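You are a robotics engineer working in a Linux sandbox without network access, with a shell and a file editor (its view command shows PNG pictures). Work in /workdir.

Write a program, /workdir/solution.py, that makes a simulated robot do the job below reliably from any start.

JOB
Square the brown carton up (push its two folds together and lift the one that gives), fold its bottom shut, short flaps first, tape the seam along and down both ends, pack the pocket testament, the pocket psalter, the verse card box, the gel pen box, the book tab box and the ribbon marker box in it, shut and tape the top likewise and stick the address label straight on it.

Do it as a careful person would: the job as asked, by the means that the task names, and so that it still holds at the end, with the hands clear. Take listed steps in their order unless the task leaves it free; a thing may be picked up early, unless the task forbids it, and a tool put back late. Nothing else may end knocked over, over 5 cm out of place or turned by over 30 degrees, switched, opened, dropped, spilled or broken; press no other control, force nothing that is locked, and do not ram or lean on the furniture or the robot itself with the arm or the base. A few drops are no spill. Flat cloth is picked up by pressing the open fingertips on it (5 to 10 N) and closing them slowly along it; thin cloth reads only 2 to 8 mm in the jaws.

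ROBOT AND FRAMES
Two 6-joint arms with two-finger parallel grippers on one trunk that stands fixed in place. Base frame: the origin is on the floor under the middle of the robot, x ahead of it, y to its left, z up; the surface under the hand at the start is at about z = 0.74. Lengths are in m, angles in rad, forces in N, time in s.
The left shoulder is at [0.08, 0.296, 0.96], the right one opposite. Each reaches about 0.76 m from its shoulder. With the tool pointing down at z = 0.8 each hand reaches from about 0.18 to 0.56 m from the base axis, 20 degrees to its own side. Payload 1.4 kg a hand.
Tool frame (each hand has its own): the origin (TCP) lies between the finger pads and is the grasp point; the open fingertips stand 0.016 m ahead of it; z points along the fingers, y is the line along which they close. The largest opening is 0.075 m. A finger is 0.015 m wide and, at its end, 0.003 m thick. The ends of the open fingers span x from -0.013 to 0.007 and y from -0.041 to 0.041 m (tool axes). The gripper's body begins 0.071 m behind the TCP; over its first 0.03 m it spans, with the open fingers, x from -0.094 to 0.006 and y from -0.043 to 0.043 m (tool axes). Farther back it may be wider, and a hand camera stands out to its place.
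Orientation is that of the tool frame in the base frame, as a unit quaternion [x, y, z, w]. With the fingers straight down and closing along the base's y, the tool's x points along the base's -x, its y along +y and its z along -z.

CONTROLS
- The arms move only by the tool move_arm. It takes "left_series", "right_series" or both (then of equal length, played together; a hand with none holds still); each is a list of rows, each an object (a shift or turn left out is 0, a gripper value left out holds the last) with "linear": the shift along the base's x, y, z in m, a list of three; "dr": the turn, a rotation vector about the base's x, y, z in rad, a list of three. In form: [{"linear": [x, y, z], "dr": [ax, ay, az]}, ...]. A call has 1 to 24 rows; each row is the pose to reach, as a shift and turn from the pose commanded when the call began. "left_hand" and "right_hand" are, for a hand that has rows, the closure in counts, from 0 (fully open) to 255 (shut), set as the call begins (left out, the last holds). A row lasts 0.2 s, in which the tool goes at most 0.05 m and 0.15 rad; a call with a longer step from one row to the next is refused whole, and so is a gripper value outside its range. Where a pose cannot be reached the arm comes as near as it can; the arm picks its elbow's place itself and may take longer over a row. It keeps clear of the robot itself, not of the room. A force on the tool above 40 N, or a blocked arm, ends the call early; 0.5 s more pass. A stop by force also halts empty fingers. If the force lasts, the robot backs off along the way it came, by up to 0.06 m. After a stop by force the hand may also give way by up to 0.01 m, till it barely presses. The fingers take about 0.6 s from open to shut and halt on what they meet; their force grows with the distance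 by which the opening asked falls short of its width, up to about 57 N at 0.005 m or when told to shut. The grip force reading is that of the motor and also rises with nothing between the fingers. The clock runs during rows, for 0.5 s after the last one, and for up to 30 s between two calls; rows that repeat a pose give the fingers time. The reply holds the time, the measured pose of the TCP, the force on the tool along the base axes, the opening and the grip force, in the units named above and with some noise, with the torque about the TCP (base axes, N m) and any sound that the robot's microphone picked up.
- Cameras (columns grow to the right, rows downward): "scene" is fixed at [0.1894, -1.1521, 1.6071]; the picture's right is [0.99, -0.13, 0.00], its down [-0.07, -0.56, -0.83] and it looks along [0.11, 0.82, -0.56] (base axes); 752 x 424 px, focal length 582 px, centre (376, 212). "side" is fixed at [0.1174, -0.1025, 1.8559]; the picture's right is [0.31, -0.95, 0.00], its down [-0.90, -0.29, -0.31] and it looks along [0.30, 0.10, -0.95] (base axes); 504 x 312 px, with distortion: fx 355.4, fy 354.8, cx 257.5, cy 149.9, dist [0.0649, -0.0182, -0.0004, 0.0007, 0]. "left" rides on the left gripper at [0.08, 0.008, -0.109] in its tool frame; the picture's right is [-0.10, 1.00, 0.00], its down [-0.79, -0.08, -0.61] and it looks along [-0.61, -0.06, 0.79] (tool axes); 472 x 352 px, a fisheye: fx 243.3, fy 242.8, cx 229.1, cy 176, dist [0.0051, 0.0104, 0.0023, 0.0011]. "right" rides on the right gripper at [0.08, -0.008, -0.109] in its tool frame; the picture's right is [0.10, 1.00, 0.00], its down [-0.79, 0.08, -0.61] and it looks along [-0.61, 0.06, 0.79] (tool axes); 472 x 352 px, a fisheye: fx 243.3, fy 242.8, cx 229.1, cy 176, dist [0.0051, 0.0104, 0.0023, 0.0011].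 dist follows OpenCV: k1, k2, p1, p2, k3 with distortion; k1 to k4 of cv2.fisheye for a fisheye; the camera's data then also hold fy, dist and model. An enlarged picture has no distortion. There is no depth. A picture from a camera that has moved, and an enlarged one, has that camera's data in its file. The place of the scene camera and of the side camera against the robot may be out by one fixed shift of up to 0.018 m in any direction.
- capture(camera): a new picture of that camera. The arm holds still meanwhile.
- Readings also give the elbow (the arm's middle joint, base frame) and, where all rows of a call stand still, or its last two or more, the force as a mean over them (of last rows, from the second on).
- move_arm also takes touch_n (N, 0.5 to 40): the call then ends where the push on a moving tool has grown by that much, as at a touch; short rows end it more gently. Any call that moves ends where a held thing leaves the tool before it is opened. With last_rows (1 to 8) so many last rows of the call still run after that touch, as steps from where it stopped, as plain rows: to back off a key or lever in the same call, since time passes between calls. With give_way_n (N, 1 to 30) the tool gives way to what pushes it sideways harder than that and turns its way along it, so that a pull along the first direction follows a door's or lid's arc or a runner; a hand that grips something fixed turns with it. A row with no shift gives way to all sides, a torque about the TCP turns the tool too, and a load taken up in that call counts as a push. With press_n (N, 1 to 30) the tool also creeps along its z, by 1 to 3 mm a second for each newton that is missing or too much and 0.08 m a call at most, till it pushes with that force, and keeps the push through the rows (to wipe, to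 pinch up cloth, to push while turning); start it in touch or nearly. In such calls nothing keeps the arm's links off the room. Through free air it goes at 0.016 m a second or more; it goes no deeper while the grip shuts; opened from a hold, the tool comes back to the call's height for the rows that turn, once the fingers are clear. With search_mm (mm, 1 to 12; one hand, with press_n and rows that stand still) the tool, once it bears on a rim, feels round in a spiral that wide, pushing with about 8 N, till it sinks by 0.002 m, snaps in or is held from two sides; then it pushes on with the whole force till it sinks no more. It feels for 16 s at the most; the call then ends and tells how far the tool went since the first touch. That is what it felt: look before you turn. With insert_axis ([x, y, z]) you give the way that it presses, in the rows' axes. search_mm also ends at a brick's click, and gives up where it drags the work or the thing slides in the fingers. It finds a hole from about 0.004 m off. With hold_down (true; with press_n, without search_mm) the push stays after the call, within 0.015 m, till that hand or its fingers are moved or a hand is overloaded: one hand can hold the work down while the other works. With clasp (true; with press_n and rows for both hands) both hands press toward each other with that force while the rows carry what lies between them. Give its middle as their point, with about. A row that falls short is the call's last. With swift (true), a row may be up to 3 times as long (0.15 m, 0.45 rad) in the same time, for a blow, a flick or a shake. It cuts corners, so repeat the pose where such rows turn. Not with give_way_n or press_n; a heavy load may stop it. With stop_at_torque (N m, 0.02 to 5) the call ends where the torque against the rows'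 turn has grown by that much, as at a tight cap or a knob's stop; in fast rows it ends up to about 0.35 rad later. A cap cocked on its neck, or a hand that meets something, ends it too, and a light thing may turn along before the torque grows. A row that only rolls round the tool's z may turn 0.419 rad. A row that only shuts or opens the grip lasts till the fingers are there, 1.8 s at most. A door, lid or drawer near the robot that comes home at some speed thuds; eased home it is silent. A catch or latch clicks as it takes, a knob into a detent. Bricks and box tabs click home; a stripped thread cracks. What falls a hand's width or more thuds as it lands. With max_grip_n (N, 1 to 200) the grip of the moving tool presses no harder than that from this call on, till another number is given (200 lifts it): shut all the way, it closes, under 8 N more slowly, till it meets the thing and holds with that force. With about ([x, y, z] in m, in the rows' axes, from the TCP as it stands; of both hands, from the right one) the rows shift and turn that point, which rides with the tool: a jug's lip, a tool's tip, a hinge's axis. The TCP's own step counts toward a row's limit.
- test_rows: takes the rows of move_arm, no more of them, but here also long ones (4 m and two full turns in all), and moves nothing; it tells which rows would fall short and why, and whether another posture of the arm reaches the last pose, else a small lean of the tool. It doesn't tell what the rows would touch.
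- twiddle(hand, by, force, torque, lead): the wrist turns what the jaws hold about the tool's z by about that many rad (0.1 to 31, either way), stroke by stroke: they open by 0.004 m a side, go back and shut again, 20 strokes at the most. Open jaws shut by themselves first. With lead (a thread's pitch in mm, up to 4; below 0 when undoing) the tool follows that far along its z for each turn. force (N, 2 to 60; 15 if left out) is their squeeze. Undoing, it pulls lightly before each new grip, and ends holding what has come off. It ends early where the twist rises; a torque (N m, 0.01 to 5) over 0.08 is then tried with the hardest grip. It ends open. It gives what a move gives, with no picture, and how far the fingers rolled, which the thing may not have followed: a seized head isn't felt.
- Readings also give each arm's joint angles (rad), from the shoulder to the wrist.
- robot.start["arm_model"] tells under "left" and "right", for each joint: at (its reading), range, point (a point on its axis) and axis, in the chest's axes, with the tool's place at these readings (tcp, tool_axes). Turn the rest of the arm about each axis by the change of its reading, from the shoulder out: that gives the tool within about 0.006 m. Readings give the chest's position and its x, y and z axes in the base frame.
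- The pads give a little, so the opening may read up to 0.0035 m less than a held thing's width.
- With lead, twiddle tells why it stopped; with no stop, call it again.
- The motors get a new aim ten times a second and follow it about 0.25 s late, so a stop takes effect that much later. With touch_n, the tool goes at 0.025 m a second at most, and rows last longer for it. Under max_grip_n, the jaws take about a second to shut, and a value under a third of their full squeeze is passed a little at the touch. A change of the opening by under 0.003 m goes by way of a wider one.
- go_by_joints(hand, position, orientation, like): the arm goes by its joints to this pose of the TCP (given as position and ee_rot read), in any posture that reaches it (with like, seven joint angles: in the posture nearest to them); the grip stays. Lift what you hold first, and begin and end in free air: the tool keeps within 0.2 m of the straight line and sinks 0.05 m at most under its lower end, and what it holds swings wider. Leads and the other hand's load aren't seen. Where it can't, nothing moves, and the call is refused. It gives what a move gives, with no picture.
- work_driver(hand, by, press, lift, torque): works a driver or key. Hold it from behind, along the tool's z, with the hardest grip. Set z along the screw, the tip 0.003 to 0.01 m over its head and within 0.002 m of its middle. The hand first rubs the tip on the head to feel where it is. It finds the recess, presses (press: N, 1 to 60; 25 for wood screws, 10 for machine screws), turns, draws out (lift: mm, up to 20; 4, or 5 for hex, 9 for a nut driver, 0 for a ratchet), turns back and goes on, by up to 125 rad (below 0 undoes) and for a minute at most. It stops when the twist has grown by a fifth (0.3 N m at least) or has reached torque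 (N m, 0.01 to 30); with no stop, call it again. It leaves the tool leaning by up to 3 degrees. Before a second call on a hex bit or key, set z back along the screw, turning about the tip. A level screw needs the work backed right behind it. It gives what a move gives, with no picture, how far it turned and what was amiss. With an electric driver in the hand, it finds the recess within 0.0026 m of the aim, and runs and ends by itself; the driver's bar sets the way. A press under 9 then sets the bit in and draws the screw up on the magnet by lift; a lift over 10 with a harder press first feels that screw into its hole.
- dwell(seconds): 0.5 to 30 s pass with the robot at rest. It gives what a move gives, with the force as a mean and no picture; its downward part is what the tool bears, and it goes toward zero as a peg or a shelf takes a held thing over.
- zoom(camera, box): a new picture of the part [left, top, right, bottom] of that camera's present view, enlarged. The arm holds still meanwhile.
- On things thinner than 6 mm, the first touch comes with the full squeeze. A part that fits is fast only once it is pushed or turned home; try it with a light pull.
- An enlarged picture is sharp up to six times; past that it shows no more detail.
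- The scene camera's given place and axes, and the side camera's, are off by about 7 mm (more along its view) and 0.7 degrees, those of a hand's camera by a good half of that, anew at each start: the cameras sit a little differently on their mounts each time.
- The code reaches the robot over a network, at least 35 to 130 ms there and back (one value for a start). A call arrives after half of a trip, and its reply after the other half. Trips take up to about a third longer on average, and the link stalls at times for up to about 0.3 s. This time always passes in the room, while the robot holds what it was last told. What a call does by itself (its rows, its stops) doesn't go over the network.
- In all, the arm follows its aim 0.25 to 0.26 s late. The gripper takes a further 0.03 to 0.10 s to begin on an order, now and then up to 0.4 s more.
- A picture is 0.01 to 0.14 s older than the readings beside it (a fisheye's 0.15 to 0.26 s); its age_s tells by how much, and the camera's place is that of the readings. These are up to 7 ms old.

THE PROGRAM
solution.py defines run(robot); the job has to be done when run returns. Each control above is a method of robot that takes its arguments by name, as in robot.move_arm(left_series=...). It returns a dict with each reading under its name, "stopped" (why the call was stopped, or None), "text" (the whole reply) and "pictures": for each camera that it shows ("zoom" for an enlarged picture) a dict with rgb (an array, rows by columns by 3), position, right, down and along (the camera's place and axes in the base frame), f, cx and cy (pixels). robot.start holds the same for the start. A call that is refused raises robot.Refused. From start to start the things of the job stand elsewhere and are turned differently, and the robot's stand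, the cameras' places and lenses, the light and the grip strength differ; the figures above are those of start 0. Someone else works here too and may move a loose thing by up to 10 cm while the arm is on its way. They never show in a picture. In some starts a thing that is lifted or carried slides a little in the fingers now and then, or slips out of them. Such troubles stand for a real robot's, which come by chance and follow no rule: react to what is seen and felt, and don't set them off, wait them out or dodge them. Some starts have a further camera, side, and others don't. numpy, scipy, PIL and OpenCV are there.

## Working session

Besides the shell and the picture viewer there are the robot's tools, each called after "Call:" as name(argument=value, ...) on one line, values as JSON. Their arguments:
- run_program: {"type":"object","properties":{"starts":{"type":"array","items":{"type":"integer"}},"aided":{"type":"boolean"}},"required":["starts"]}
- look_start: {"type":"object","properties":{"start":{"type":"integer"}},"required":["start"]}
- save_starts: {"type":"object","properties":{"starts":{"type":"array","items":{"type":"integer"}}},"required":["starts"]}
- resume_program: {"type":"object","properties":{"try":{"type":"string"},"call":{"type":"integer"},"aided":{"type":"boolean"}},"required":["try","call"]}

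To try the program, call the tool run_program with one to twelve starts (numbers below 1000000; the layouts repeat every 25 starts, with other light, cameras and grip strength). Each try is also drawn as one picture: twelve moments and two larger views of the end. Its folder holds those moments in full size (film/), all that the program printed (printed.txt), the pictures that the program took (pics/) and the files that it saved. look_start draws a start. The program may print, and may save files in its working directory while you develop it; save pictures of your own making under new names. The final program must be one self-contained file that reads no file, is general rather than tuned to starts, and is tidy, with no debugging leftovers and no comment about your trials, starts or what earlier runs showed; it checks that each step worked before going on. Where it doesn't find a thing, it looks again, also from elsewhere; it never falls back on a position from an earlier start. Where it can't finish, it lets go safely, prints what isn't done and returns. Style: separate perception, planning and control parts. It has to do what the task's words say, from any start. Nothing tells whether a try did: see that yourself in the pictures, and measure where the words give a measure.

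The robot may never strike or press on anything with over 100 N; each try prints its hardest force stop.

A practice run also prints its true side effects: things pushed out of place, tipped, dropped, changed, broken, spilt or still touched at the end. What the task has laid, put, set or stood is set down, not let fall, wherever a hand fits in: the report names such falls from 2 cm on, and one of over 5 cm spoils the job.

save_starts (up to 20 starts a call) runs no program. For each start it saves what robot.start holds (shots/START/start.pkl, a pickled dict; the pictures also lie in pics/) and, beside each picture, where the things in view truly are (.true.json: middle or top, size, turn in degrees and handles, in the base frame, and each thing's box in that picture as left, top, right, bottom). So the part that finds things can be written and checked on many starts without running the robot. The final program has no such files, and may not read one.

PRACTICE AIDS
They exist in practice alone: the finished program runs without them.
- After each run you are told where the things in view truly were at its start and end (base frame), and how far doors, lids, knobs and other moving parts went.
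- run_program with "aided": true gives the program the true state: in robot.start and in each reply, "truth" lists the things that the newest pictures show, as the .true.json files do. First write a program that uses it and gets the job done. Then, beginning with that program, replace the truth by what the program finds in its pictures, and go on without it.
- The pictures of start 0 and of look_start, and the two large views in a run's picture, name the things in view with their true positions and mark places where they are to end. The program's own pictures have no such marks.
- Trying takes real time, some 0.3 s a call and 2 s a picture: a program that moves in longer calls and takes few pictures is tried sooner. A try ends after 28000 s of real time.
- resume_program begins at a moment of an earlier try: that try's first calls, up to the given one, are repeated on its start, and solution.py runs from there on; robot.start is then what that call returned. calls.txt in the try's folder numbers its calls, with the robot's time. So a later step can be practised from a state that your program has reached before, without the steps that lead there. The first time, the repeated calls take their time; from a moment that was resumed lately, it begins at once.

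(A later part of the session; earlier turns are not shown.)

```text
truly, at the start (base frame, m): brown carton middle [0.386, -0.017, 0.742], turned -73.0 degrees; pocket testament middle [0.305, 0.236, 0.752], turned 109.0 degrees; brown carton inside top [0.344, -0.03, 0.818], turned -73.0 degrees; pocket psalter middle [0.368, 0.346, 0.749], turned 87.0 degrees; verse card box middle [0.472, 0.22, 0.752], turned 89.0 degrees; gel pen box middle [0.569, 0.245, 0.751], turned 179.0 degrees; book tab box middle [0.476, 0.352, 0.75], turned -49.0 degrees; ribbon marker box middle [0.678, 0.293, 0.75], turned -34.0 degrees; address label middle [0.355, -0.492, 0.815], turned -87.0 degrees; brown carton front bottom flap middle [0.301, -0.043, 0.742], turned to 0.0 degrees (shut 90.0, open 0.0); brown carton left bottom flap middle [0.295, -0.008, 0.748], turned to 0.0 degrees (shut 90.0, open 0.0); brown carton back bottom flap middle [0.346, -0.186, 0.751], turned to 0.0 degrees (shut 90.0, open 0.0); brown carton left wall middle [0.376, 0.017, 0.748], turned to 2.0 degrees (shut 90.0, open 0.0); brown carton back wall middle [0.431, -0.16, 0.751], turned to 178.0 degrees (shut 90.0, open 0.0); brown carton front top flap middle [0.471, 0.009, 0.742], turned to 0.0 degrees (shut 90.0, open 0.0); brown carton left top flap middle [0.457, 0.042, 0.748], turned to 0.0 degrees (shut 90.0, open 0.0)
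truly, at the end (base frame, m): brown carton middle [0.309, -0.055, 0.866], turned -82.0 degrees; pocket testament middle [0.305, 0.236, 0.752], turned 109.0 degrees; brown carton inside top [0.385, -0.045, 0.911], turned -82.0 degrees; pocket psalter middle [0.368, 0.346, 0.749], turned 87.0 degrees; verse card box middle [0.472, 0.22, 0.752], turned 89.0 degrees; gel pen box middle [0.569, 0.245, 0.751], turned 179.0 degrees; book tab box middle [0.476, 0.352, 0.75], turned -49.0 degrees; ribbon marker box middle [0.678, 0.293, 0.75], turned -34.0 degrees; address label middle [0.355, -0.492, 0.815], turned -87.0 degrees; brown carton left bottom flap middle [0.375, 0.026, 0.911], turned to 92.8 degrees (shut 90.0, open 0.0); brown carton right bottom flap middle [0.397, -0.12, 0.913], turned to 90.9 degrees (shut 90.0, open 0.0); brown carton front bottom flap middle [0.347, -0.05, 0.917], turned to 90.4 degrees (shut 90.0, open 0.0); brown carton left wall middle [0.371, 0.064, 0.866], turned to 88.1 degrees (shut 90.0, open 0.0); brown carton right wall middle [0.401, -0.158, 0.866], turned to 88.1 degrees (shut 90.0, open 0.0); brown carton back bottom flap middle [0.424, -0.045, 0.917], turned to 90.3 degrees (shut 90.0, open 0.0); brown carton back wall middle [0.462, -0.039, 0.866], turned to 91.9 degrees (shut 90.0, open 0.0)
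truly, parts that move: brown carton front bottom flap turns from 90 (shut) to 0 (open) degrees: 0 at the start, 0 to 90.4 on the way, 90.4 at the end; brown carton left bottom flap turns from 90 (shut) to 0 (open) degrees: 0 at the start, 0 to 156.9 on the way, 92.8 at the end; brown carton back bottom flap turns from 90 (shut) to 0 (open) degrees: 0 at the start, 0 to 90.4 on the way, 90.3 at the end; brown carton left wall turns from 90 (shut) to 0 (open) degrees: 2 at the start, 2 to 135.1 on the way, 88.1 at the end; brown carton back wall turns from 90 (shut) to 0 (open) degrees: 178 at the start, 45 to 178 on the way, 91.9 at the end; brown carton front top flap turns from 90 (shut) to 0 (open) degrees: 0 at the start, 0 to 0.1 on the way, 0.1 at the end; brown carton left top flap turns from 90 (shut) to 0 (open) degrees: 0 at the start, 0 to 2.9 on the way, 1 at the end; brown carton back top flap turns from 90 (shut) to 0 (open) degrees: 0 at the start, -0.1 to 0 on the way, -0.1 at the end

start 307: the program ran to its end; ended at 1861 s after 815 calls; force stops 0; side effects: kit gun is still touched; picture: runs/078_start307/film.png
truly, at the start (base frame, m): brown carton middle [0.483, 0.02, 0.742], turned -89.0 degrees; pocket testament middle [0.31, 0.23, 0.752], turned 82.0 degrees; brown carton inside top [0.438, 0.019, 0.818], turned -89.0 degrees; pocket psalter middle [0.364, 0.319, 0.749], turned -77.0 degrees; verse card box middle [0.48, 0.187, 0.752], turned -83.0 degrees; gel pen box middle [0.599, 0.347, 0.751], turned 80.0 degrees; book tab box middle [0.582, 0.251, 0.75], turned -31.0 degrees; ribbon marker box middle [0.731, 0.211, 0.75], turned 131.0 degrees; address label middle [0.439, -0.492, 0.815], turned -87.0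 degrees; brown carton back bottom flap middle [0.396, -0.131, 0.751], turned to 0.0 degrees (shut 90.0, open 0.0); brown carton front bottom flap middle [0.394, 0.018, 0.742], turned to 0.0 degrees (shut 90.0, open 0.0); brown carton right bottom flap middle [0.4, -0.167, 0.744], turned to -0.0 degrees (shut 90.0, open 0.0); brown carton left bottom flap middle [0.398, 0.054, 0.748], turned to 0.0 degrees (shut 90.0, open 0.0); brown carton back wall middle [0.485, -0.13, 0.751], turned to 178.0 degrees (shut 90.0, open 0.0); brown carton left wall middle [0.483, 0.055, 0.748], turned to 2.0 degrees (shut 90.0, open 0.0); red tape gun middle [0.438, -0.319, 0.769], turned -2.0 degrees
truly, at the end (base frame, m): brown carton middle [0.502, -0.081, 0.792], turned -85.0 degrees; pocket testament middle [0.402, -0.149, 0.759], turned 6.0 degrees; brown carton inside top [0.426, -0.088, 0.748], turned -85.0 degrees; pocket psalter middle [0.404, -0.152, 0.78], turned -174.0 degrees; verse card box middle [0.402, -0.15, 0.801], turned -174.0 degrees; gel pen box middle [0.465, -0.123, 0.758], turned 7.0 degrees; book tab box middle [0.466, -0.142, 0.799], turned -175.0 degrees; ribbon marker box middle [0.463, -0.139, 0.779], turned 5.0 degrees; address label middle [0.439, -0.492, 0.815], turned -87.0 degrees; red tape gun middle [0.354, -0.565, 1.346], turned -42.0 degrees; brown carton left top flap middle [0.421, -0.017, 0.838], turned to 92.2 degrees (shut 90.0, open 0.0); brown carton left wall middle [0.416, 0.02, 0.792], turned to 87.5 degrees (shut 90.0, open 0.0); brown carton back top flap middle [0.388, -0.098, 0.843], turned to 90.1 degrees (shut 90.0, open 0.0); brown carton back wall middle [0.35, -0.101, 0.792], turned to 92.5 degrees (shut 90.0, open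 0.0); brown carton left bottom flap middle [0.421, -0.017, 0.745], turned to 89.7 degrees (shut 90.0, open 0.0); brown carton front top flap middle [0.464, -0.084, 0.843], turned to 90.0 degrees (shut 90.0, open 0.0)
truly, parts that move: brown carton back bottom flap turns from 90 (shut) to 0 (open) degrees: 0 at the start, -0.2 to 90.4 on the way, 90 at the end; brown carton front bottom flap turns from 90 (shut) to 0 (open) degrees: 0 at the start, -1 to 90.4 on the way, 90 at the end; brown carton right bottom flap turns from 90 (shut) to 0 (open) degrees: -0 at the start, -0 to 152.9 on the way, 89.7 at the end; brown carton left bottom flap turns from 90 (shut) to 0 (open) degrees: 0 at the start, 0 to 153.5 on the way, 89.7 at the end; brown carton back wall turns from 90 (shut) to 0 (open) degrees: 178 at the start, 45 to 178 on the way, 92.5 at the end; brown carton left wall turns from 90 (shut) to 0 (open) degrees: 2 at the start, 2 to 106.3 on the way, 87.5 at the end; brown carton left top flap turns from 90 (shut) to 0 (open) degrees: 0 at the start, -0.7 to 155.8 on the way, 92.2 at the end; brown carton front top flap turns from 90 (shut) to 0 (open) degrees: 0 at the start, -0.6 to 90.4 on the way, 90 at the end

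start 309: the program ran to its end; ended at 527 s after 229 calls; force stops 0; side effects: none; picture: runs/078_start309/film.png
truly, at the start (base frame, m): brown carton middle [0.437, -0.03, 0.742], turned -90.0 degrees; pocket testament middle [0.347, 0.155, 0.752], turned -87.0 degrees; brown carton inside top [0.392, -0.03, 0.818], turned -90.0 degrees; pocket psalter middle [0.396, 0.263, 0.749], turned -89.0 degrees; verse card box middle [0.469, 0.155, 0.752], turned -92.0 degrees; gel pen box middle [0.616, 0.302, 0.751], turned 99.0 degrees; book tab box middle [0.522, 0.223, 0.75], turned 103.0 degrees; ribbon marker box middle [0.612, 0.196, 0.75], turned 160.0 degrees; address label middle [0.385, -0.525, 0.815], turned -90.0 degrees; brown carton front bottom flap middle [0.348, -0.03, 0.742], turned to 0.0 degrees (shut 90.0, open 0.0); brown carton left bottom flap middle [0.352, 0.005, 0.748], turned to 0.0 degrees (shut 90.0, open 0.0); brown carton back bottom flap middle [0.348, -0.18, 0.751], turned to 0.0 degrees (shut 90.0, open 0.0); brown carton left wall middle [0.437, 0.005, 0.748], turned to 2.0 degrees (shut 90.0, open 0.0); brown carton back wall middle [0.437, -0.18, 0.751], turned to 178.0 degrees (shut 90.0, open 0.0); brown carton left top flap middle [0.522, 0.005, 0.748], turned to 0.0 degrees (shut 90.0, open 0.0); brown carton front top flap middle [0.526, -0.03, 0.742], turned to 0.0 degrees (shut 90.0, open 0.0)
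truly, at the end (base frame, m): brown carton middle [0.386, -0.017, 0.742], turned -94.0 degrees; pocket testament middle [0.347, 0.155, 0.752], turned -87.0 degrees; brown carton inside top [0.342, -0.014, 0.818], turned -94.0 degrees; pocket psalter middle [0.396, 0.263, 0.749], turned -89.0 degrees; verse card box middle [0.469, 0.155, 0.752], turned -92.0 degrees; gel pen box middle [0.616, 0.302, 0.751], turned 99.0 degrees; book tab box middle [0.522, 0.223, 0.75], turned 103.0 degrees; ribbon marker box middle [0.612, 0.196, 0.75], turned 160.0 degrees; address label middle [0.385, -0.525, 0.815], turned -90.0 degrees; brown carton back bottom flap middle [0.294, -0.052, 0.89], turned to 0.1 degrees (shut 90.0, open 0.0); brown carton back wall middle [0.383, -0.058, 0.89], turned to 106.0 degrees (shut 90.0, open 0.0); brown carton right bottom flap middle [0.291, -0.143, 0.815], turned to 0.0 degrees (shut 90.0, open 0.0); brown carton left bottom flap middle [0.308, 0.08, 0.816], turned to -0.0 degrees (shut 90.0, open 0.0); brown carton right wall middle [0.376, -0.149, 0.815], turned to 74.0 degrees (shut 90.0, open 0.0); brown carton back top flap middle [0.472, -0.065, 0.89], turned to 0.0 degrees (shut 90.0, open 0.0); brown carton left wall middle [0.393, 0.074, 0.816], turned to 74.0 degrees (shut 90.0, open 0.0)
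truly, parts that move: brown carton front bottom flap turns from 90 (shut) to 0 (open) degrees: 0 at the start, 0 to 0.8 on the way, 0.7 at the end; brown carton left bottom flap turns from 90 (shut) to 0 (open) degrees: 0 at the start, 0 to 0 on the way, -0 at the end; brown carton back bottom flap turns from 90 (shut) to 0 (open) degrees: 0 at the start, 0 to 0.1 on the way, 0.1 at the end; brown carton left wall turns from 90 (shut) to 0 (open) degrees: 2 at the start, 2 to 114.7 on the way, 74 at the end; brown carton back wall turns from 90 (shut) to 0 (open) degrees: 178 at the start, 45 to 178 on the way, 106 at the end; brown carton left top flap turns from 90 (shut) to 0 (open) degrees: 0 at the start, 0 to 1.6 on the way, 1.3 at the end; brown carton front top flap turns from 90 (shut) to 0 (open) degrees: 0 at the start, 0 to 1.2 on the way, 1 at the end; brown carton back top flap turns from 90 (shut) to 0 (open) degrees: 0 at the start, 0 to 0 on the way, 0 at the end

start 312: the program ran to its end; ended at 324 s after 157 calls; force stops 0; side effects: none; picture: runs/078_start312/film.png
truly, at the start (base frame, m): brown carton middle [0.389, 0.088, 0.742], turned -77.0 degrees; pocket testament middle [0.319, 0.254, 0.752], turned -84.0 degrees; brown carton inside top [0.345, 0.078, 0.818], turned -77.0 degrees; pocket psalter middle [0.335, 0.352, 0.749], turned -117.0 degrees; verse card box middle [0.432, 0.259, 0.752], turned -90.0 degrees; gel pen box middle [0.565, 0.36, 0.751], turned -9.0 degrees; book tab box middle [0.471, 0.387, 0.75], turned 179.0 degrees; ribbon marker box middle [0.659, 0.241, 0.75], turned -103.0 degrees; address label middle [0.388, -0.429, 0.815], turned -101.0 degrees; brown carton back bottom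 flap middle [0.336, -0.078, 0.751], turned to 0.0 degrees (shut 90.0, open 0.0); brown carton front bottom flap middle [0.302, 0.068, 0.742], turned to 0.0 degrees (shut 90.0, open 0.0); brown carton left bottom flap middle [0.298, 0.103, 0.748], turned to 0.0 degrees (shut 90.0, open 0.0); brown carton right bottom flap middle [0.347, -0.111, 0.744], turned to -0.0 degrees (shut 90.0, open 0.0); brown carton back wall middle [0.422, -0.058, 0.751], turned to 178.0 degrees (shut 90.0, open 0.0); brown carton left wall middle [0.381, 0.122, 0.748], turned to 2.0 degrees (shut 90.0, open 0.0); brown carton right wall middle [0.43, -0.093, 0.744], turned to 2.0 degrees (shut 90.0, open 0.0)
truly, at the end (base frame, m): brown carton middle [0.386, 0.088, 0.742], turned -76.0 degrees; pocket testament middle [0.319, 0.254, 0.752], turned -84.0 degrees; brown carton inside top [0.342, 0.076, 0.818], turned -76.0 degrees; pocket psalter middle [0.335, 0.352, 0.749], turned -117.0 degrees; verse card box middle [0.432, 0.259, 0.752], turned -90.0 degrees; gel pen box middle [0.565, 0.36, 0.751], turned -9.0 degrees; book tab box middle [0.471, 0.387, 0.75], turned 179.0 degrees; ribbon marker box middle [0.659, 0.241, 0.75], turned -103.0 degrees; address label middle [0.388, -0.429, 0.815], turned -101.0 degrees; brown carton back bottom flap middle [0.337, -0.08, 0.751], turned to 0.1 degrees (shut 90.0, open 0.0); brown carton right bottom flap middle [0.35, -0.113, 0.745], turned to 0.2 degrees (shut 90.0, open 0.0); brown carton left bottom flap middle [0.295, 0.1, 0.748], turned to -0.2 degrees (shut 90.0, open 0.0); brown carton back wall middle [0.423, -0.058, 0.751], turned to 178.0 degrees (shut 90.0, open 0.0); brown carton right wall middle [0.432, -0.092, 0.744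], turned to 2.0 degrees (shut 90.0, open 0.0); brown carton front bottom flap middle [0.3, 0.065, 0.742], turned to 0.4 degrees (shut 90.0, open 0.0); brown carton left wall middle [0.377, 0.122, 0.748], turned to 2.0 degrees (shut 90.0, open 0.0)
truly, parts that move: brown carton back bottom flap turns from 90 (shut) to 0 (open) degrees: 0 at the start, 0 to 0.1 on the way, 0.1 at the end; brown carton front bottom flap turns from 90 (shut) to 0 (open) degrees: 0 at the start, 0 to 0.6 on the way, 0.4 at the end; brown carton left bottom flap turns from 90 (shut) to 0 (open) degrees: 0 at the start, -0.2 to 0 on the way, -0.2 at the end; brown carton right bottom flap turns from 90 (shut) to 0 (open) degrees: -0 at the start, -0 to 0.4 on the way, 0.2 at the end; brown carton back wall turns from 90 (shut) to 0 (open) degrees: 178 at the start, 178 to 178 on the way, 178 at the end; brown carton left wall turns from 90 (shut) to 0 (open) degrees: 2 at the start, 2 to 2 on the way, 2 at the end; brown carton right wall turns from 90 (shut) to 0 (open) degrees: 2 at the start, 2 to 2 on the way, 2 at the end; brown carton left top flap turns from 90 (shut) to 0 (open) degrees: 0 at the start, 0 to 0.1 on the way, 0.1 at the end

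start 313: the program ran to its end; ended at 318 s after 154 calls; force stops 0; side effects: none; picture: runs/078_start313/film.png
truly, at the start (base frame, m): brown carton middle [0.395, 0.111, 0.742], turned -94.0 degrees; pocket testament middle [0.243, 0.28, 0.752], turned 162.0 degrees; brown carton inside top [0.351, 0.114, 0.818], turned -94.0 degrees; pocket psalter middle [0.279, 0.417, 0.749], turned -129.0 degrees; verse card box middle [0.39, 0.291, 0.752], turned 17.0 degrees; gel pen box middle [0.496, 0.354, 0.751], turned 11.0 degrees; book tab box middle [0.392, 0.405, 0.75], turned 89.0 degrees; ribbon marker box middle [0.623, 0.419, 0.75], turned 168.0 degrees; address label middle [0.324, -0.387, 0.815], turned -92.0 degrees; brown carton back bottom flap middle [0.298, -0.033, 0.751], turned to 0.0 degrees (shut 90.0, open 0.0); brown carton front bottom flap middle [0.307, 0.117, 0.742], turned to 0.0 degrees (shut 90.0, open 0.0); brown carton back wall middle [0.386, -0.038, 0.751], turned to 178.0 degrees (shut 90.0, open 0.0); brown carton left bottom flap middle [0.313, 0.151, 0.748], turned to 0.0 degrees (shut 90.0, open 0.0); brown carton left wall middle [0.398, 0.146, 0.748], turned to 2.0 degrees (shut 90.0, open 0.0); brown carton back top flap middle [0.475, -0.044, 0.751], turned to 0.0 degrees (shut 90.0, open 0.0); brown carton front top flap middle [0.484, 0.106, 0.742], turned to 0.0 degrees (shut 90.0, open 0.0)
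truly, at the end (base frame, m): brown carton middle [0.391, 0.097, 0.742], turned -90.0 degrees; pocket testament middle [0.243, 0.28, 0.752], turned 162.0 degrees; brown carton inside top [0.347, 0.097, 0.818], turned -90.0 degrees; pocket psalter middle [0.279, 0.417, 0.749], turned -129.0 degrees; verse card box middle [0.442, 0.315, 0.752], turned 19.0 degrees; gel pen box middle [0.496, 0.354, 0.751], turned 11.0 degrees; book tab box middle [0.392, 0.405, 0.75], turned 89.0 degrees; ribbon marker box middle [0.623, 0.419, 0.75], turned 168.0 degrees; address label middle [0.324, -0.387, 0.815], turned -92.0 degrees; brown carton back bottom flap middle [0.303, -0.053, 0.751], turned to 0.0 degrees (shut 90.0, open 0.0); brown carton back wall middle [0.392, -0.053, 0.751], turned to 178.0 degrees (shut 90.0, open 0.0); brown carton left bottom flap middle [0.306, 0.132, 0.748], turned to 0.0 degrees (shut 90.0, open 0.0); brown carton front bottom flap middle [0.303, 0.097, 0.742], turned to 0.2 degrees (shut 90.0, open 0.0); brown carton back top flap middle [0.481, -0.052, 0.751], turned to 0.0 degrees (shut 90.0, open 0.0); brown carton left wall middle [0.391, 0.132, 0.748], turned to 2.0 degrees (shut 90.0, open 0.0); red tape gun middle [0.409, -0.234, 0.769], turned 6.0 degrees
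truly, parts that move: brown carton back bottom flap turns from 90 (shut) to 0 (open) degrees: 0 at the start, 0 to 0 on the way, 0 at the end; brown carton front bottom flap turns from 90 (shut) to 0 (open) degrees: 0 at the start, 0 to 0.2 on the way, 0.2 at the end; brown carton back wall turns from 90 (shut) to 0 (open) degrees: 178 at the start, 178 to 178 on the way, 178 at the end; brown carton left bottom flap turns from 90 (shut) to 0 (open) degrees: 0 at the start, 0 to 0 on the way, 0 at the end; brown carton left wall turns from 90 (shut) to 0 (open) degrees: 2 at the start, 2 to 2 on the way, 2 at the end; brown carton back top flap turns from 90 (shut) to 0 (open) degrees: 0 at the start, 0 to 0 on the way, 0 at the end; brown carton front top flap turns from 90 (shut) to 0 (open) degrees: 0 at the start, 0 to 0 on the way, 0 at the end; brown carton left top flap turns from 90 (shut) to 0 (open) degrees: 0 at the start, 0 to 0 on the way, 0 at the end

start 315: the program ran to its end; ended at 301 s after 137 calls; force stops 0; side effects: kit psalter on the floor; kit tabs on the floor; picture: runs/078_start315/film.png
truly, at the start (base frame, m): pocket testament middle [0.282, 0.345, 0.752], turned -15.0 degrees; brown carton inside top [0.326, 0.154, 0.818], turned -103.0 degrees; pocket psalter middle [0.308, 0.447, 0.749], turned 76.0 degrees; verse card box middle [0.415, 0.326, 0.752], turned -105.0 degrees; gel pen box middle [0.522, 0.327, 0.751], turned 174.0 degrees; book tab box middle [0.416, 0.426, 0.75], turned 57.0 degrees; ribbon marker box middle [0.622, 0.36, 0.75], turned 98.0 degrees; address label middle [0.346, -0.389, 0.815], turned -88.0 degrees; brown carton back bottom flap middle [0.249, 0.018, 0.751], turned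 to 0.0 degrees (shut 90.0, open 0.0); brown carton back wall middle [0.335, -0.002, 0.751], turned to 178.0 degrees (shut 90.0, open 0.0); brown carton right wall middle [0.327, -0.036, 0.744], turned to 2.0 degrees (shut 90.0, open 0.0); brown carton back top flap middle [0.422, -0.022, 0.751], turned to 0.0 degrees (shut 90.0, open 0.0); brown carton front bottom flap middle [0.283, 0.164, 0.742], turned to 0.0 degrees (shut 90.0, open 0.0); brown carton left bottom flap middle [0.295, 0.198, 0.748], turned to 0.0 degrees (shut 90.0, open 0.0); brown carton left wall middle [0.378, 0.178, 0.748], turned to 2.0 degrees (shut 90.0, open 0.0); brown carton front top flap middle [0.456, 0.124, 0.742], turned to 0.0 degrees (shut 90.0, open 0.0)
truly, at the end (base frame, m): pocket testament middle [0.298, 0.502, 0.752], turned 7.0 degrees; brown carton inside top [0.373, 0.343, 0.818], turned -97.0 degrees; pocket psalter middle [0.316, 0.561, 0.009], turned 122.0 degrees; verse card box middle [0.437, 0.472, 0.752], turned -97.0 degrees; gel pen box middle [0.556, 0.503, 0.751], turned 175.0 degrees; book tab box middle [0.487, 0.374, 0.01], turned 106.0 degrees; ribbon marker box middle [0.622, 0.36, 0.75], turned 98.0 degrees; address label middle [0.346, -0.389, 0.815], turned -88.0 degrees; brown carton right wall middle [0.396, 0.154, 0.744], turned to 2.0 degrees (shut 90.0, open 0.0); brown carton right top flap middle [0.48, 0.144, 0.744], turned to 0.2 degrees (shut 90.0, open 0.0); brown carton back wall middle [0.4, 0.189, 0.751], turned to 178.0 degrees (shut 90.0, open 0.0); brown carton back top flap middle [0.488, 0.178, 0.751], turned to 0.2 degrees (shut 90.0, open 0.0); brown carton right bottom flap middle [0.312, 0.164, 0.744], turned to 0.2 degrees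 (shut 90.0, open 0.0); brown carton back bottom flap middle [0.312, 0.199, 0.751], turned to 0.2 degrees (shut 90.0, open 0.0); carton leaflet middle [0.666, 0.092, 0.873], turned -90.0 degrees; brown carton front bottom flap middle [0.329, 0.348, 0.742], turned to 0.1 degrees (shut 90.0, open 0.0)
truly, parts that move: brown carton back bottom flap turns from 90 (shut) to 0 (open) degrees: 0 at the start, 0 to 0.2 on the way, 0.2 at the end; brown carton back wall turns from 90 (shut) to 0 (open) degrees: 178 at the start, 178 to 178 on the way, 178 at the end; brown carton right wall turns from 90 (shut) to 0 (open) degrees: 2 at the start, 2 to 2 on the way, 2 at the end; brown carton back top flap turns from 90 (shut) to 0 (open) degrees: 0 at the start, 0 to 0.2 on the way, 0.2 at the end; brown carton front bottom flap turns from 90 (shut) to 0 (open) degrees: 0 at the start, 0 to 0.2 on the way, 0.1 at the end; brown carton left bottom flap turns from 90 (shut) to 0 (open) degrees: 0 at the start, 0 to 0.2 on the way, 0.2 at the end; brown carton left wall turns from 90 (shut) to 0 (open) degrees: 2 at the start, 2 to 2 on the way, 2 at the end; brown carton front top flap turns from 90 (shut) to 0 (open) degrees: 0 at the start, 0 to 0.1 on the way, 0 at the end

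start 317: the program ran to its end; ended at 336 s after 158 calls; force stops 0; side effects: none; picture: runs/078_start317/film.png
truly, at the start (base frame, m): brown carton middle [0.334, 0.1, 0.742], turned -114.0 degrees; pocket testament middle [0.274, 0.306, 0.752], turned 89.0 degrees; brown carton inside top [0.294, 0.119, 0.818], turned -114.0 degrees; pocket psalter middle [0.213, 0.407, 0.749], turned -82.0 degrees; verse card box middle [0.637, 0.426, 0.752], turned -176.0 degrees; gel pen box middle [0.445, 0.325, 0.751], turned -90.0 degrees; book tab box middle [0.373, 0.423, 0.75], turned -113.0 degrees; ribbon marker box middle [0.523, 0.42, 0.75], turned 150.0 degrees; address label middle [0.414, -0.385, 0.815], turned -97.0 degrees; brown carton back wall middle [0.273, -0.036, 0.751], turned to 178.0 degrees (shut 90.0, open 0.0); brown carton back bottom flap middle [0.192, 0.0, 0.751], turned to 0.0 degrees (shut 90.0, open 0.0); brown carton front bottom flap middle [0.253, 0.137, 0.742], turned to 0.0 degrees (shut 90.0, open 0.0); brown carton left wall middle [0.349, 0.132, 0.748], turned to 2.0 degrees (shut 90.0, open 0.0); brown carton right wall middle [0.258, -0.069, 0.744], turned to 2.0 degrees (shut 90.0, open 0.0); brown carton left bottom flap middle [0.271, 0.167, 0.748], turned to 0.0 degrees (shut 90.0, open 0.0); brown carton back top flap middle [0.354, -0.073, 0.751], turned to 0.0 degrees (shut 90.0, open 0.0)
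truly, at the end (base frame, m): brown carton middle [0.292, 0.025, 0.742], turned -110.0 degrees; pocket testament middle [0.274, 0.306, 0.752], turned 89.0 degrees; brown carton inside top [0.25, 0.041, 0.818], turned -110.0 degrees; pocket psalter middle [0.213, 0.407, 0.749], turned -82.0 degrees; verse card box middle [0.637, 0.426, 0.752], turned -176.0 degrees; gel pen box middle [0.445, 0.325, 0.751], turned -90.0 degrees; book tab box middle [0.373, 0.423, 0.75], turned -113.0 degrees; ribbon marker box middle [0.523, 0.42, 0.75], turned 150.0 degrees; address label middle [0.414, -0.385, 0.815], turned -97.0 degrees; brown carton back wall middle [0.241, -0.116, 0.751], turned to 178.0 degrees (shut 90.0, open 0.0); brown carton right wall middle [0.228, -0.149, 0.744], turned to 2.0 degrees (shut 90.0, open 0.0); brown carton back top flap middle [0.324, -0.146, 0.751], turned to -0.1 degrees (shut 90.0, open 0.0); brown carton back bottom flap middle [0.157, -0.085, 0.751], turned to 0.1 degrees (shut 90.0, open 0.0); brown carton right top flap middle [0.308, -0.178, 0.744], turned to 0.2 degrees (shut 90.0, open 0.0); brown carton left bottom flap middle [0.224, 0.087, 0.748], turned to 0.1 degrees (shut 90.0, open 0.0); brown carton front bottom flap middle [0.209, 0.056, 0.742], turned to 0.0 degrees (shut 90.0, open 0.0)
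truly, parts that move: brown carton back wall turns from 90 (shut) to 0 (open) degrees: 178 at the start, 178 to 178 on the way, 178 at the end; brown carton back bottom flap turns from 90 (shut) to 0 (open) degrees: 0 at the start, 0 to 0.1 on the way, 0.1 at the end; brown carton front bottom flap turns from 90 (shut) to 0 (open) degrees: 0 at the start, 0 to 0 on the way, 0 at the end; brown carton left wall turns from 90 (shut) to 0 (open) degrees: 2 at the start, 2 to 2 on the way, 2 at the end; brown carton right wall turns from 90 (shut) to 0 (open) degrees: 2 at the start, 2 to 2 on the way, 2 at the end; brown carton left bottom flap turns from 90 (shut) to 0 (open) degrees: 0 at the start, 0 to 0.1 on the way, 0.1 at the end; brown carton back top flap turns from 90 (shut) to 0 (open) degrees: 0 at the start, -0.2 to 0.1 on the way, -0.1 at the end; brown carton right top flap turns from 90 (shut) to 0 (open) degrees: -0 at the start, -0 to 0.3 on the way, 0.2 at the end

start 321: the program ran to its end; ended at 741 s after 320 calls; force stops 2, the hardest at 50 N; side effects: none; picture: runs/078_start321/film.png
truly, at the start (base frame, m): brown carton middle [0.411, 0.115, 0.742], turned -85.0 degrees; pocket testament middle [0.314, 0.303, 0.752], turned 158.0 degrees; brown carton inside top [0.367, 0.111, 0.818], turned -85.0 degrees; pocket psalter middle [0.39, 0.449, 0.749], turned -87.0 degrees; verse card box middle [0.472, 0.309, 0.752], turned 123.0 degrees; gel pen box middle [0.522, 0.478, 0.751], turned 89.0 degrees; book tab box middle [0.597, 0.345, 0.75], turned 31.0 degrees; ribbon marker box middle [0.725, 0.257, 0.75], turned -114.0 degrees; address label middle [0.394, -0.394, 0.815], turned -93.0 degrees; brown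 carton back bottom flap middle [0.335, -0.042, 0.751], turned to 0.0 degrees (shut 90.0, open 0.0); brown carton front bottom flap middle [0.323, 0.107, 0.742], turned to 0.0 degrees (shut 90.0, open 0.0); brown carton left bottom flap middle [0.324, 0.143, 0.748], turned to 0.0 degrees (shut 90.0, open 0.0); brown carton back wall middle [0.424, -0.035, 0.751], turned to 178.0 degrees (shut 90.0, open 0.0); brown carton left wall middle [0.408, 0.15, 0.748], turned to 2.0 degrees (shut 90.0, open 0.0); brown carton back top flap middle [0.512, -0.027, 0.751], turned to 0.0 degrees (shut 90.0, open 0.0); brown carton front top flap middle [0.5, 0.122, 0.742], turned to 0.0 degrees (shut 90.0, open 0.0)
truly, at the end (base frame, m): brown carton middle [0.297, 0.03, 0.866], turned -85.0 degrees; pocket testament middle [0.314, 0.303, 0.752], turned 158.0 degrees; brown carton inside top [0.373, 0.037, 0.911], turned -85.0 degrees; pocket psalter middle [0.39, 0.449, 0.749], turned -87.0 degrees; verse card box middle [0.472, 0.309, 0.752], turned 123.0 degrees; gel pen box middle [0.522, 0.478, 0.751], turned 89.0 degrees; book tab box middle [0.597, 0.345, 0.75], turned 31.0 degrees; ribbon marker box middle [0.725, 0.257, 0.75], turned -114.0 degrees; address label middle [0.394, -0.394, 0.815], turned -93.0 degrees; brown carton right bottom flap middle [0.381, -0.039, 0.913], turned to 90.0 degrees (shut 90.0, open 0.0); brown carton left bottom flap middle [0.366, 0.107, 0.911], turned to 93.0 degrees (shut 90.0, open 0.0); brown carton front bottom flap middle [0.335, 0.033, 0.917], turned to 90.3 degrees (shut 90.0, open 0.0); brown carton right wall middle [0.383, -0.077, 0.866], turned to 87.8 degrees (shut 90.0, open 0.0); brown carton left wall middle [0.364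, 0.145, 0.866], turned to 87.8 degrees (shut 90.0, open 0.0); brown carton back bottom flap middle [0.412, 0.034, 0.917], turned to 90.2 degrees (shut 90.0, open 0.0); brown carton back wall middle [0.45, 0.038, 0.866], turned to 92.2 degrees (shut 90.0, open 0.0)
truly, parts that move: brown carton back bottom flap turns from 90 (shut) to 0 (open) degrees: 0 at the start, 0 to 90.4 on the way, 90.2 at the end; brown carton front bottom flap turns from 90 (shut) to 0 (open) degrees: 0 at the start, 0 to 90.4 on the way, 90.3 at the end; brown carton left bottom flap turns from 90 (shut) to 0 (open) degrees: 0 at the start, 0 to 157.2 on the way, 93 at the end; brown carton back wall turns from 90 (shut) to 0 (open) degrees: 178 at the start, 45 to 178 on the way, 92.2 at the end; brown carton left wall turns from 90 (shut) to 0 (open) degrees: 2 at the start, 2 to 115.8 on the way, 87.8 at the end; brown carton back top flap turns from 90 (shut) to 0 (open) degrees: 0 at the start, 0 to 10 on the way, 1.3 at the end; brown carton front top flap turns from 90 (shut) to 0 (open) degrees: 0 at the start, 0 to 1.3 on the way, 0.6 at the end; brown carton left top flap turns from 90 (shut) to 0 (open) degrees: 0 at the start, 0 to 1.4 on the way, 0.7 at the end

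start 322: the program ran to its end; ended at 410 s after 201 calls; force stops 0; side effects: kit carton front bottom is still touched; picture: runs/078_start322/film.png
truly, at the start (base frame, m): brown carton middle [0.498, -0.058, 0.742], turned -90.0 degrees; pocket testament middle [0.441, 0.155, 0.752], turned 123.0 degrees; brown carton inside top [0.453, -0.057, 0.818], turned -90.0 degrees; pocket psalter middle [0.432, 0.267, 0.749], turned -135.0 degrees; verse card box middle [0.568, 0.145, 0.752], turned -108.0 degrees; gel pen box middle [0.666, 0.083, 0.751], turned -176.0 degrees; book tab box middle [0.577, 0.238, 0.75], turned -137.0 degrees; ribbon marker box middle [0.739, 0.265, 0.75], turned -100.0 degrees; address label middle [0.494, -0.53, 0.815], turned -101.0 degrees; brown carton front bottom flap middle [0.409, -0.057, 0.742], turned to 0.0 degrees (shut 90.0, open 0.0); brown carton left bottom flap middle [0.413, -0.022, 0.748], turned to 0.0 degrees (shut 90.0, open 0.0); brown carton back bottom flap middle [0.407, -0.207, 0.751], turned to 0.0 degrees (shut 90.0, open 0.0); brown carton left wall middle [0.498, -0.023, 0.748], turned to 2.0 degrees (shut 90.0, open 0.0); brown carton back wall middle [0.496, -0.208, 0.751], turned to 178.0 degrees (shut 90.0, open 0.0); brown carton right wall middle [0.496, -0.243, 0.744], turned to 2.0 degrees (shut 90.0, open 0.0); brown carton left top flap middle [0.583, -0.023, 0.748], turned to 0.0 degrees (shut 90.0, open 0.0)
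truly, at the end (base frame, m): brown carton middle [0.197, -0.068, 0.795], turned -90.0 degrees; pocket testament middle [0.441, 0.155, 0.752], turned 123.0 degrees; brown carton inside top [0.241, -0.068, 0.872], turned -90.0 degrees; pocket psalter middle [0.432, 0.267, 0.749], turned -135.0 degrees; verse card box middle [0.568, 0.145, 0.752], turned -108.0 degrees; gel pen box middle [0.666, 0.083, 0.751], turned -176.0 degrees; book tab box middle [0.577, 0.238, 0.75], turned -137.0 degrees; ribbon marker box middle [0.739, 0.265, 0.75], turned -100.0 degrees; address label middle [0.494, -0.53, 0.815], turned -101.0 degrees; brown carton back bottom flap middle [0.283, -0.1, 0.947], turned to 0.0 degrees (shut 90.0, open 0.0); brown carton right bottom flap middle [0.219, -0.196, 0.906], turned to -0.0 degrees (shut 90.0, open 0.0); brown carton left bottom flap middle [0.22, 0.028, 0.906], turned to 0.0 degrees (shut 90.0, open 0.0); brown carton back wall middle [0.327, -0.1, 0.87], turned to 102.4 degrees (shut 90.0, open 0.0); brown carton right wall middle [0.262, -0.196, 0.832], turned to 77.6 degrees (shut 90.0, open 0.0); brown carton left wall middle [0.262, 0.028, 0.833], turned to 77.6 degrees (shut 90.0, open 0.0); brown carton front bottom flap middle [0.153, -0.068, 0.872], turned to 0.1 degrees (shut 90.0, open 0.0)
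truly, parts that move: brown carton front bottom flap turns from 90 (shut) to 0 (open) degrees: 0 at the start, 0 to 0.1 on the way, 0.1 at the end; brown carton left bottom flap turns from 90 (shut) to 0 (open) degrees: 0 at the start, 0 to 0 on the way, 0 at the end; brown carton back bottom flap turns from 90 (shut) to 0 (open) degrees: 0 at the start, 0 to 0 on the way, 0 at the end; brown carton left wall turns from 90 (shut) to 0 (open) degrees: 2 at the start, 2 to 116.8 on the way, 77.6 at the end; brown carton back wall turns from 90 (shut) to 0 (open) degrees: 178 at the start, 45 to 178 on the way, 102.4 at the end; brown carton right wall turns from 90 (shut) to 0 (open) degrees: 2 at the start, 2 to 135.1 on the way, 77.6 at the end; brown carton left top flap turns from 90 (shut) to 0 (open) degrees: 0 at the start, 0 to 2.9 on the way, 0.2 at the end; brown carton back top flap turns from 90 (shut) to 0 (open) degrees: 0 at the start, 0 to 0 on the way, 0 at the end
```

```bash
cd /workdir; cat > tools/sum <<'E'
#!/bin/bash
# sum run: per start, last step and setbacks
for d in /workdir/runs/$1_start*; do echo "${d##*start} $(grep '^== step' $d/log.txt | tail -1 | cut -c4-)"; awk '/^== step/{s=$3} /^[a-zA-Z]/{print "    " s ": " substr($0,1,'${W:-110}')}' $d/log.txt | uniq -c | sed 's/^ *1 //;s/^ *\([0-9]*\)  /  x\1/'; done
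E
chmod +x tools/sum; tools/sum 078
```

```text
300 step 4 call 169 378s cpu 36 tape the bottom
  x3   4: tape the bottom: there is no room for the hands
  x4: FAIL gave up
301 step 5 call 325 774s cpu 81 stand it upright
  x2: stand it bottom up: the carton has not turned
  x5: stand it upright: the carton has not turned
  x5: stopped in row 2 (right hand): the force on the tool passed its limit at 42 N (the readings are from after the
  x5: stand it upright: the carton has not turned
  x5: right hand out of reach, approached as far as the arm can: row 5 (row 5: joint 4 at its end (1 is at the shoul
  x5: stand it upright: the carton has not turned
  x5: FAIL gave up
302 step 15 call 875 1908s cpu 150 end
  x2: stand it bottom up: the carton has not turned
  x4: tape the bottom: the tape does not hold the flaps
  x4: tape the bottom: no tape is seen on: seam, left end
  x10: pack the goods: stopped in row 2 (left hand): the held thing left the tool; the commanded pose is now the meas
  x10: pack the goods: the verse card box is not to be seen in the carton
305 step 4 call 171 404s cpu 50 tape the bottom
  x3   4: tape the bottom: the tape does not hold the flaps
  x4: FAIL gave up
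307 step 13 call 562 1286s cpu 115 tape the top
  x2: stand it bottom up: the carton has not turned
  x13: the right hand has found nothing to press on
  x13: tape the top: the tape does not hold the flaps
  x13: the right hand has found nothing to press on
  x13: tape the top: no tape is seen on: seam
  x13: the right hand has found nothing to press on
  x13: tape the top: left hand out of reach, approached as far as the arm can: row 1 (row 1: the arm would meet the r
  x13: FAIL gave up
309 step 2 call 126 279s cpu 34 stand it bottom up
  x3   2: stand it bottom up: the carton has not turned
  x2: FAIL gave up
312 step 1 call 81 172s cpu 18 square the carton
  x1: square the carton: the fold has not given
  x1: stopped in row 11 (right hand): the arm was blocked; the commanded pose is now the measured one
  x2   1: square the carton: the fold has not given
  x1: FAIL gave up
313 step 1 call 76 158s cpu 18 square the carton
  x1: stopped in row 13 (right hand): the arm was blocked (hand on something outside); the commanded pose is now the
  x3   1: square the carton: the fold has not given
  x1: FAIL gave up
315 step 1 call 83 182s cpu 14 square the carton
  x2   1: square the carton: the fold has not given
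  x1: square the carton: there is no room for the hands
  x1: FAIL gave up
317 step 1 call 80 164s cpu 13 square the carton
  x1: stopped in row 12 (right hand): the arm was blocked; the commanded pose is now the measured one
  x3   1: square the carton: the fold has not given
  x1: FAIL gave up
321 step 4 call 235 569s cpu 62 tape the bottom
  x2   2: stand it bottom up: the carton has not turned
  x4: stopped in row 6 (right hand): the held thing left the tool; the commanded pose is now the measured one
  x4: tape the bottom: the tape gun has slipped out of the hand
  x4: tape the bottom: stopped in row 4 (right hand): the force on the tool passed its limit at 50 N (the readings a
  x4: tape the bottom: stopped in row 5 (right hand): the force on the tool passed its limit at 40 N (the readings a
  x4: FAIL gave up
322 step 3 call 157 342s cpu 29 fold the bottom
  x2: stand it bottom up: the carton is not to be seen
  x3   3: fold the bottom: the carton is not to be seen
  x3: FAIL gave up
```

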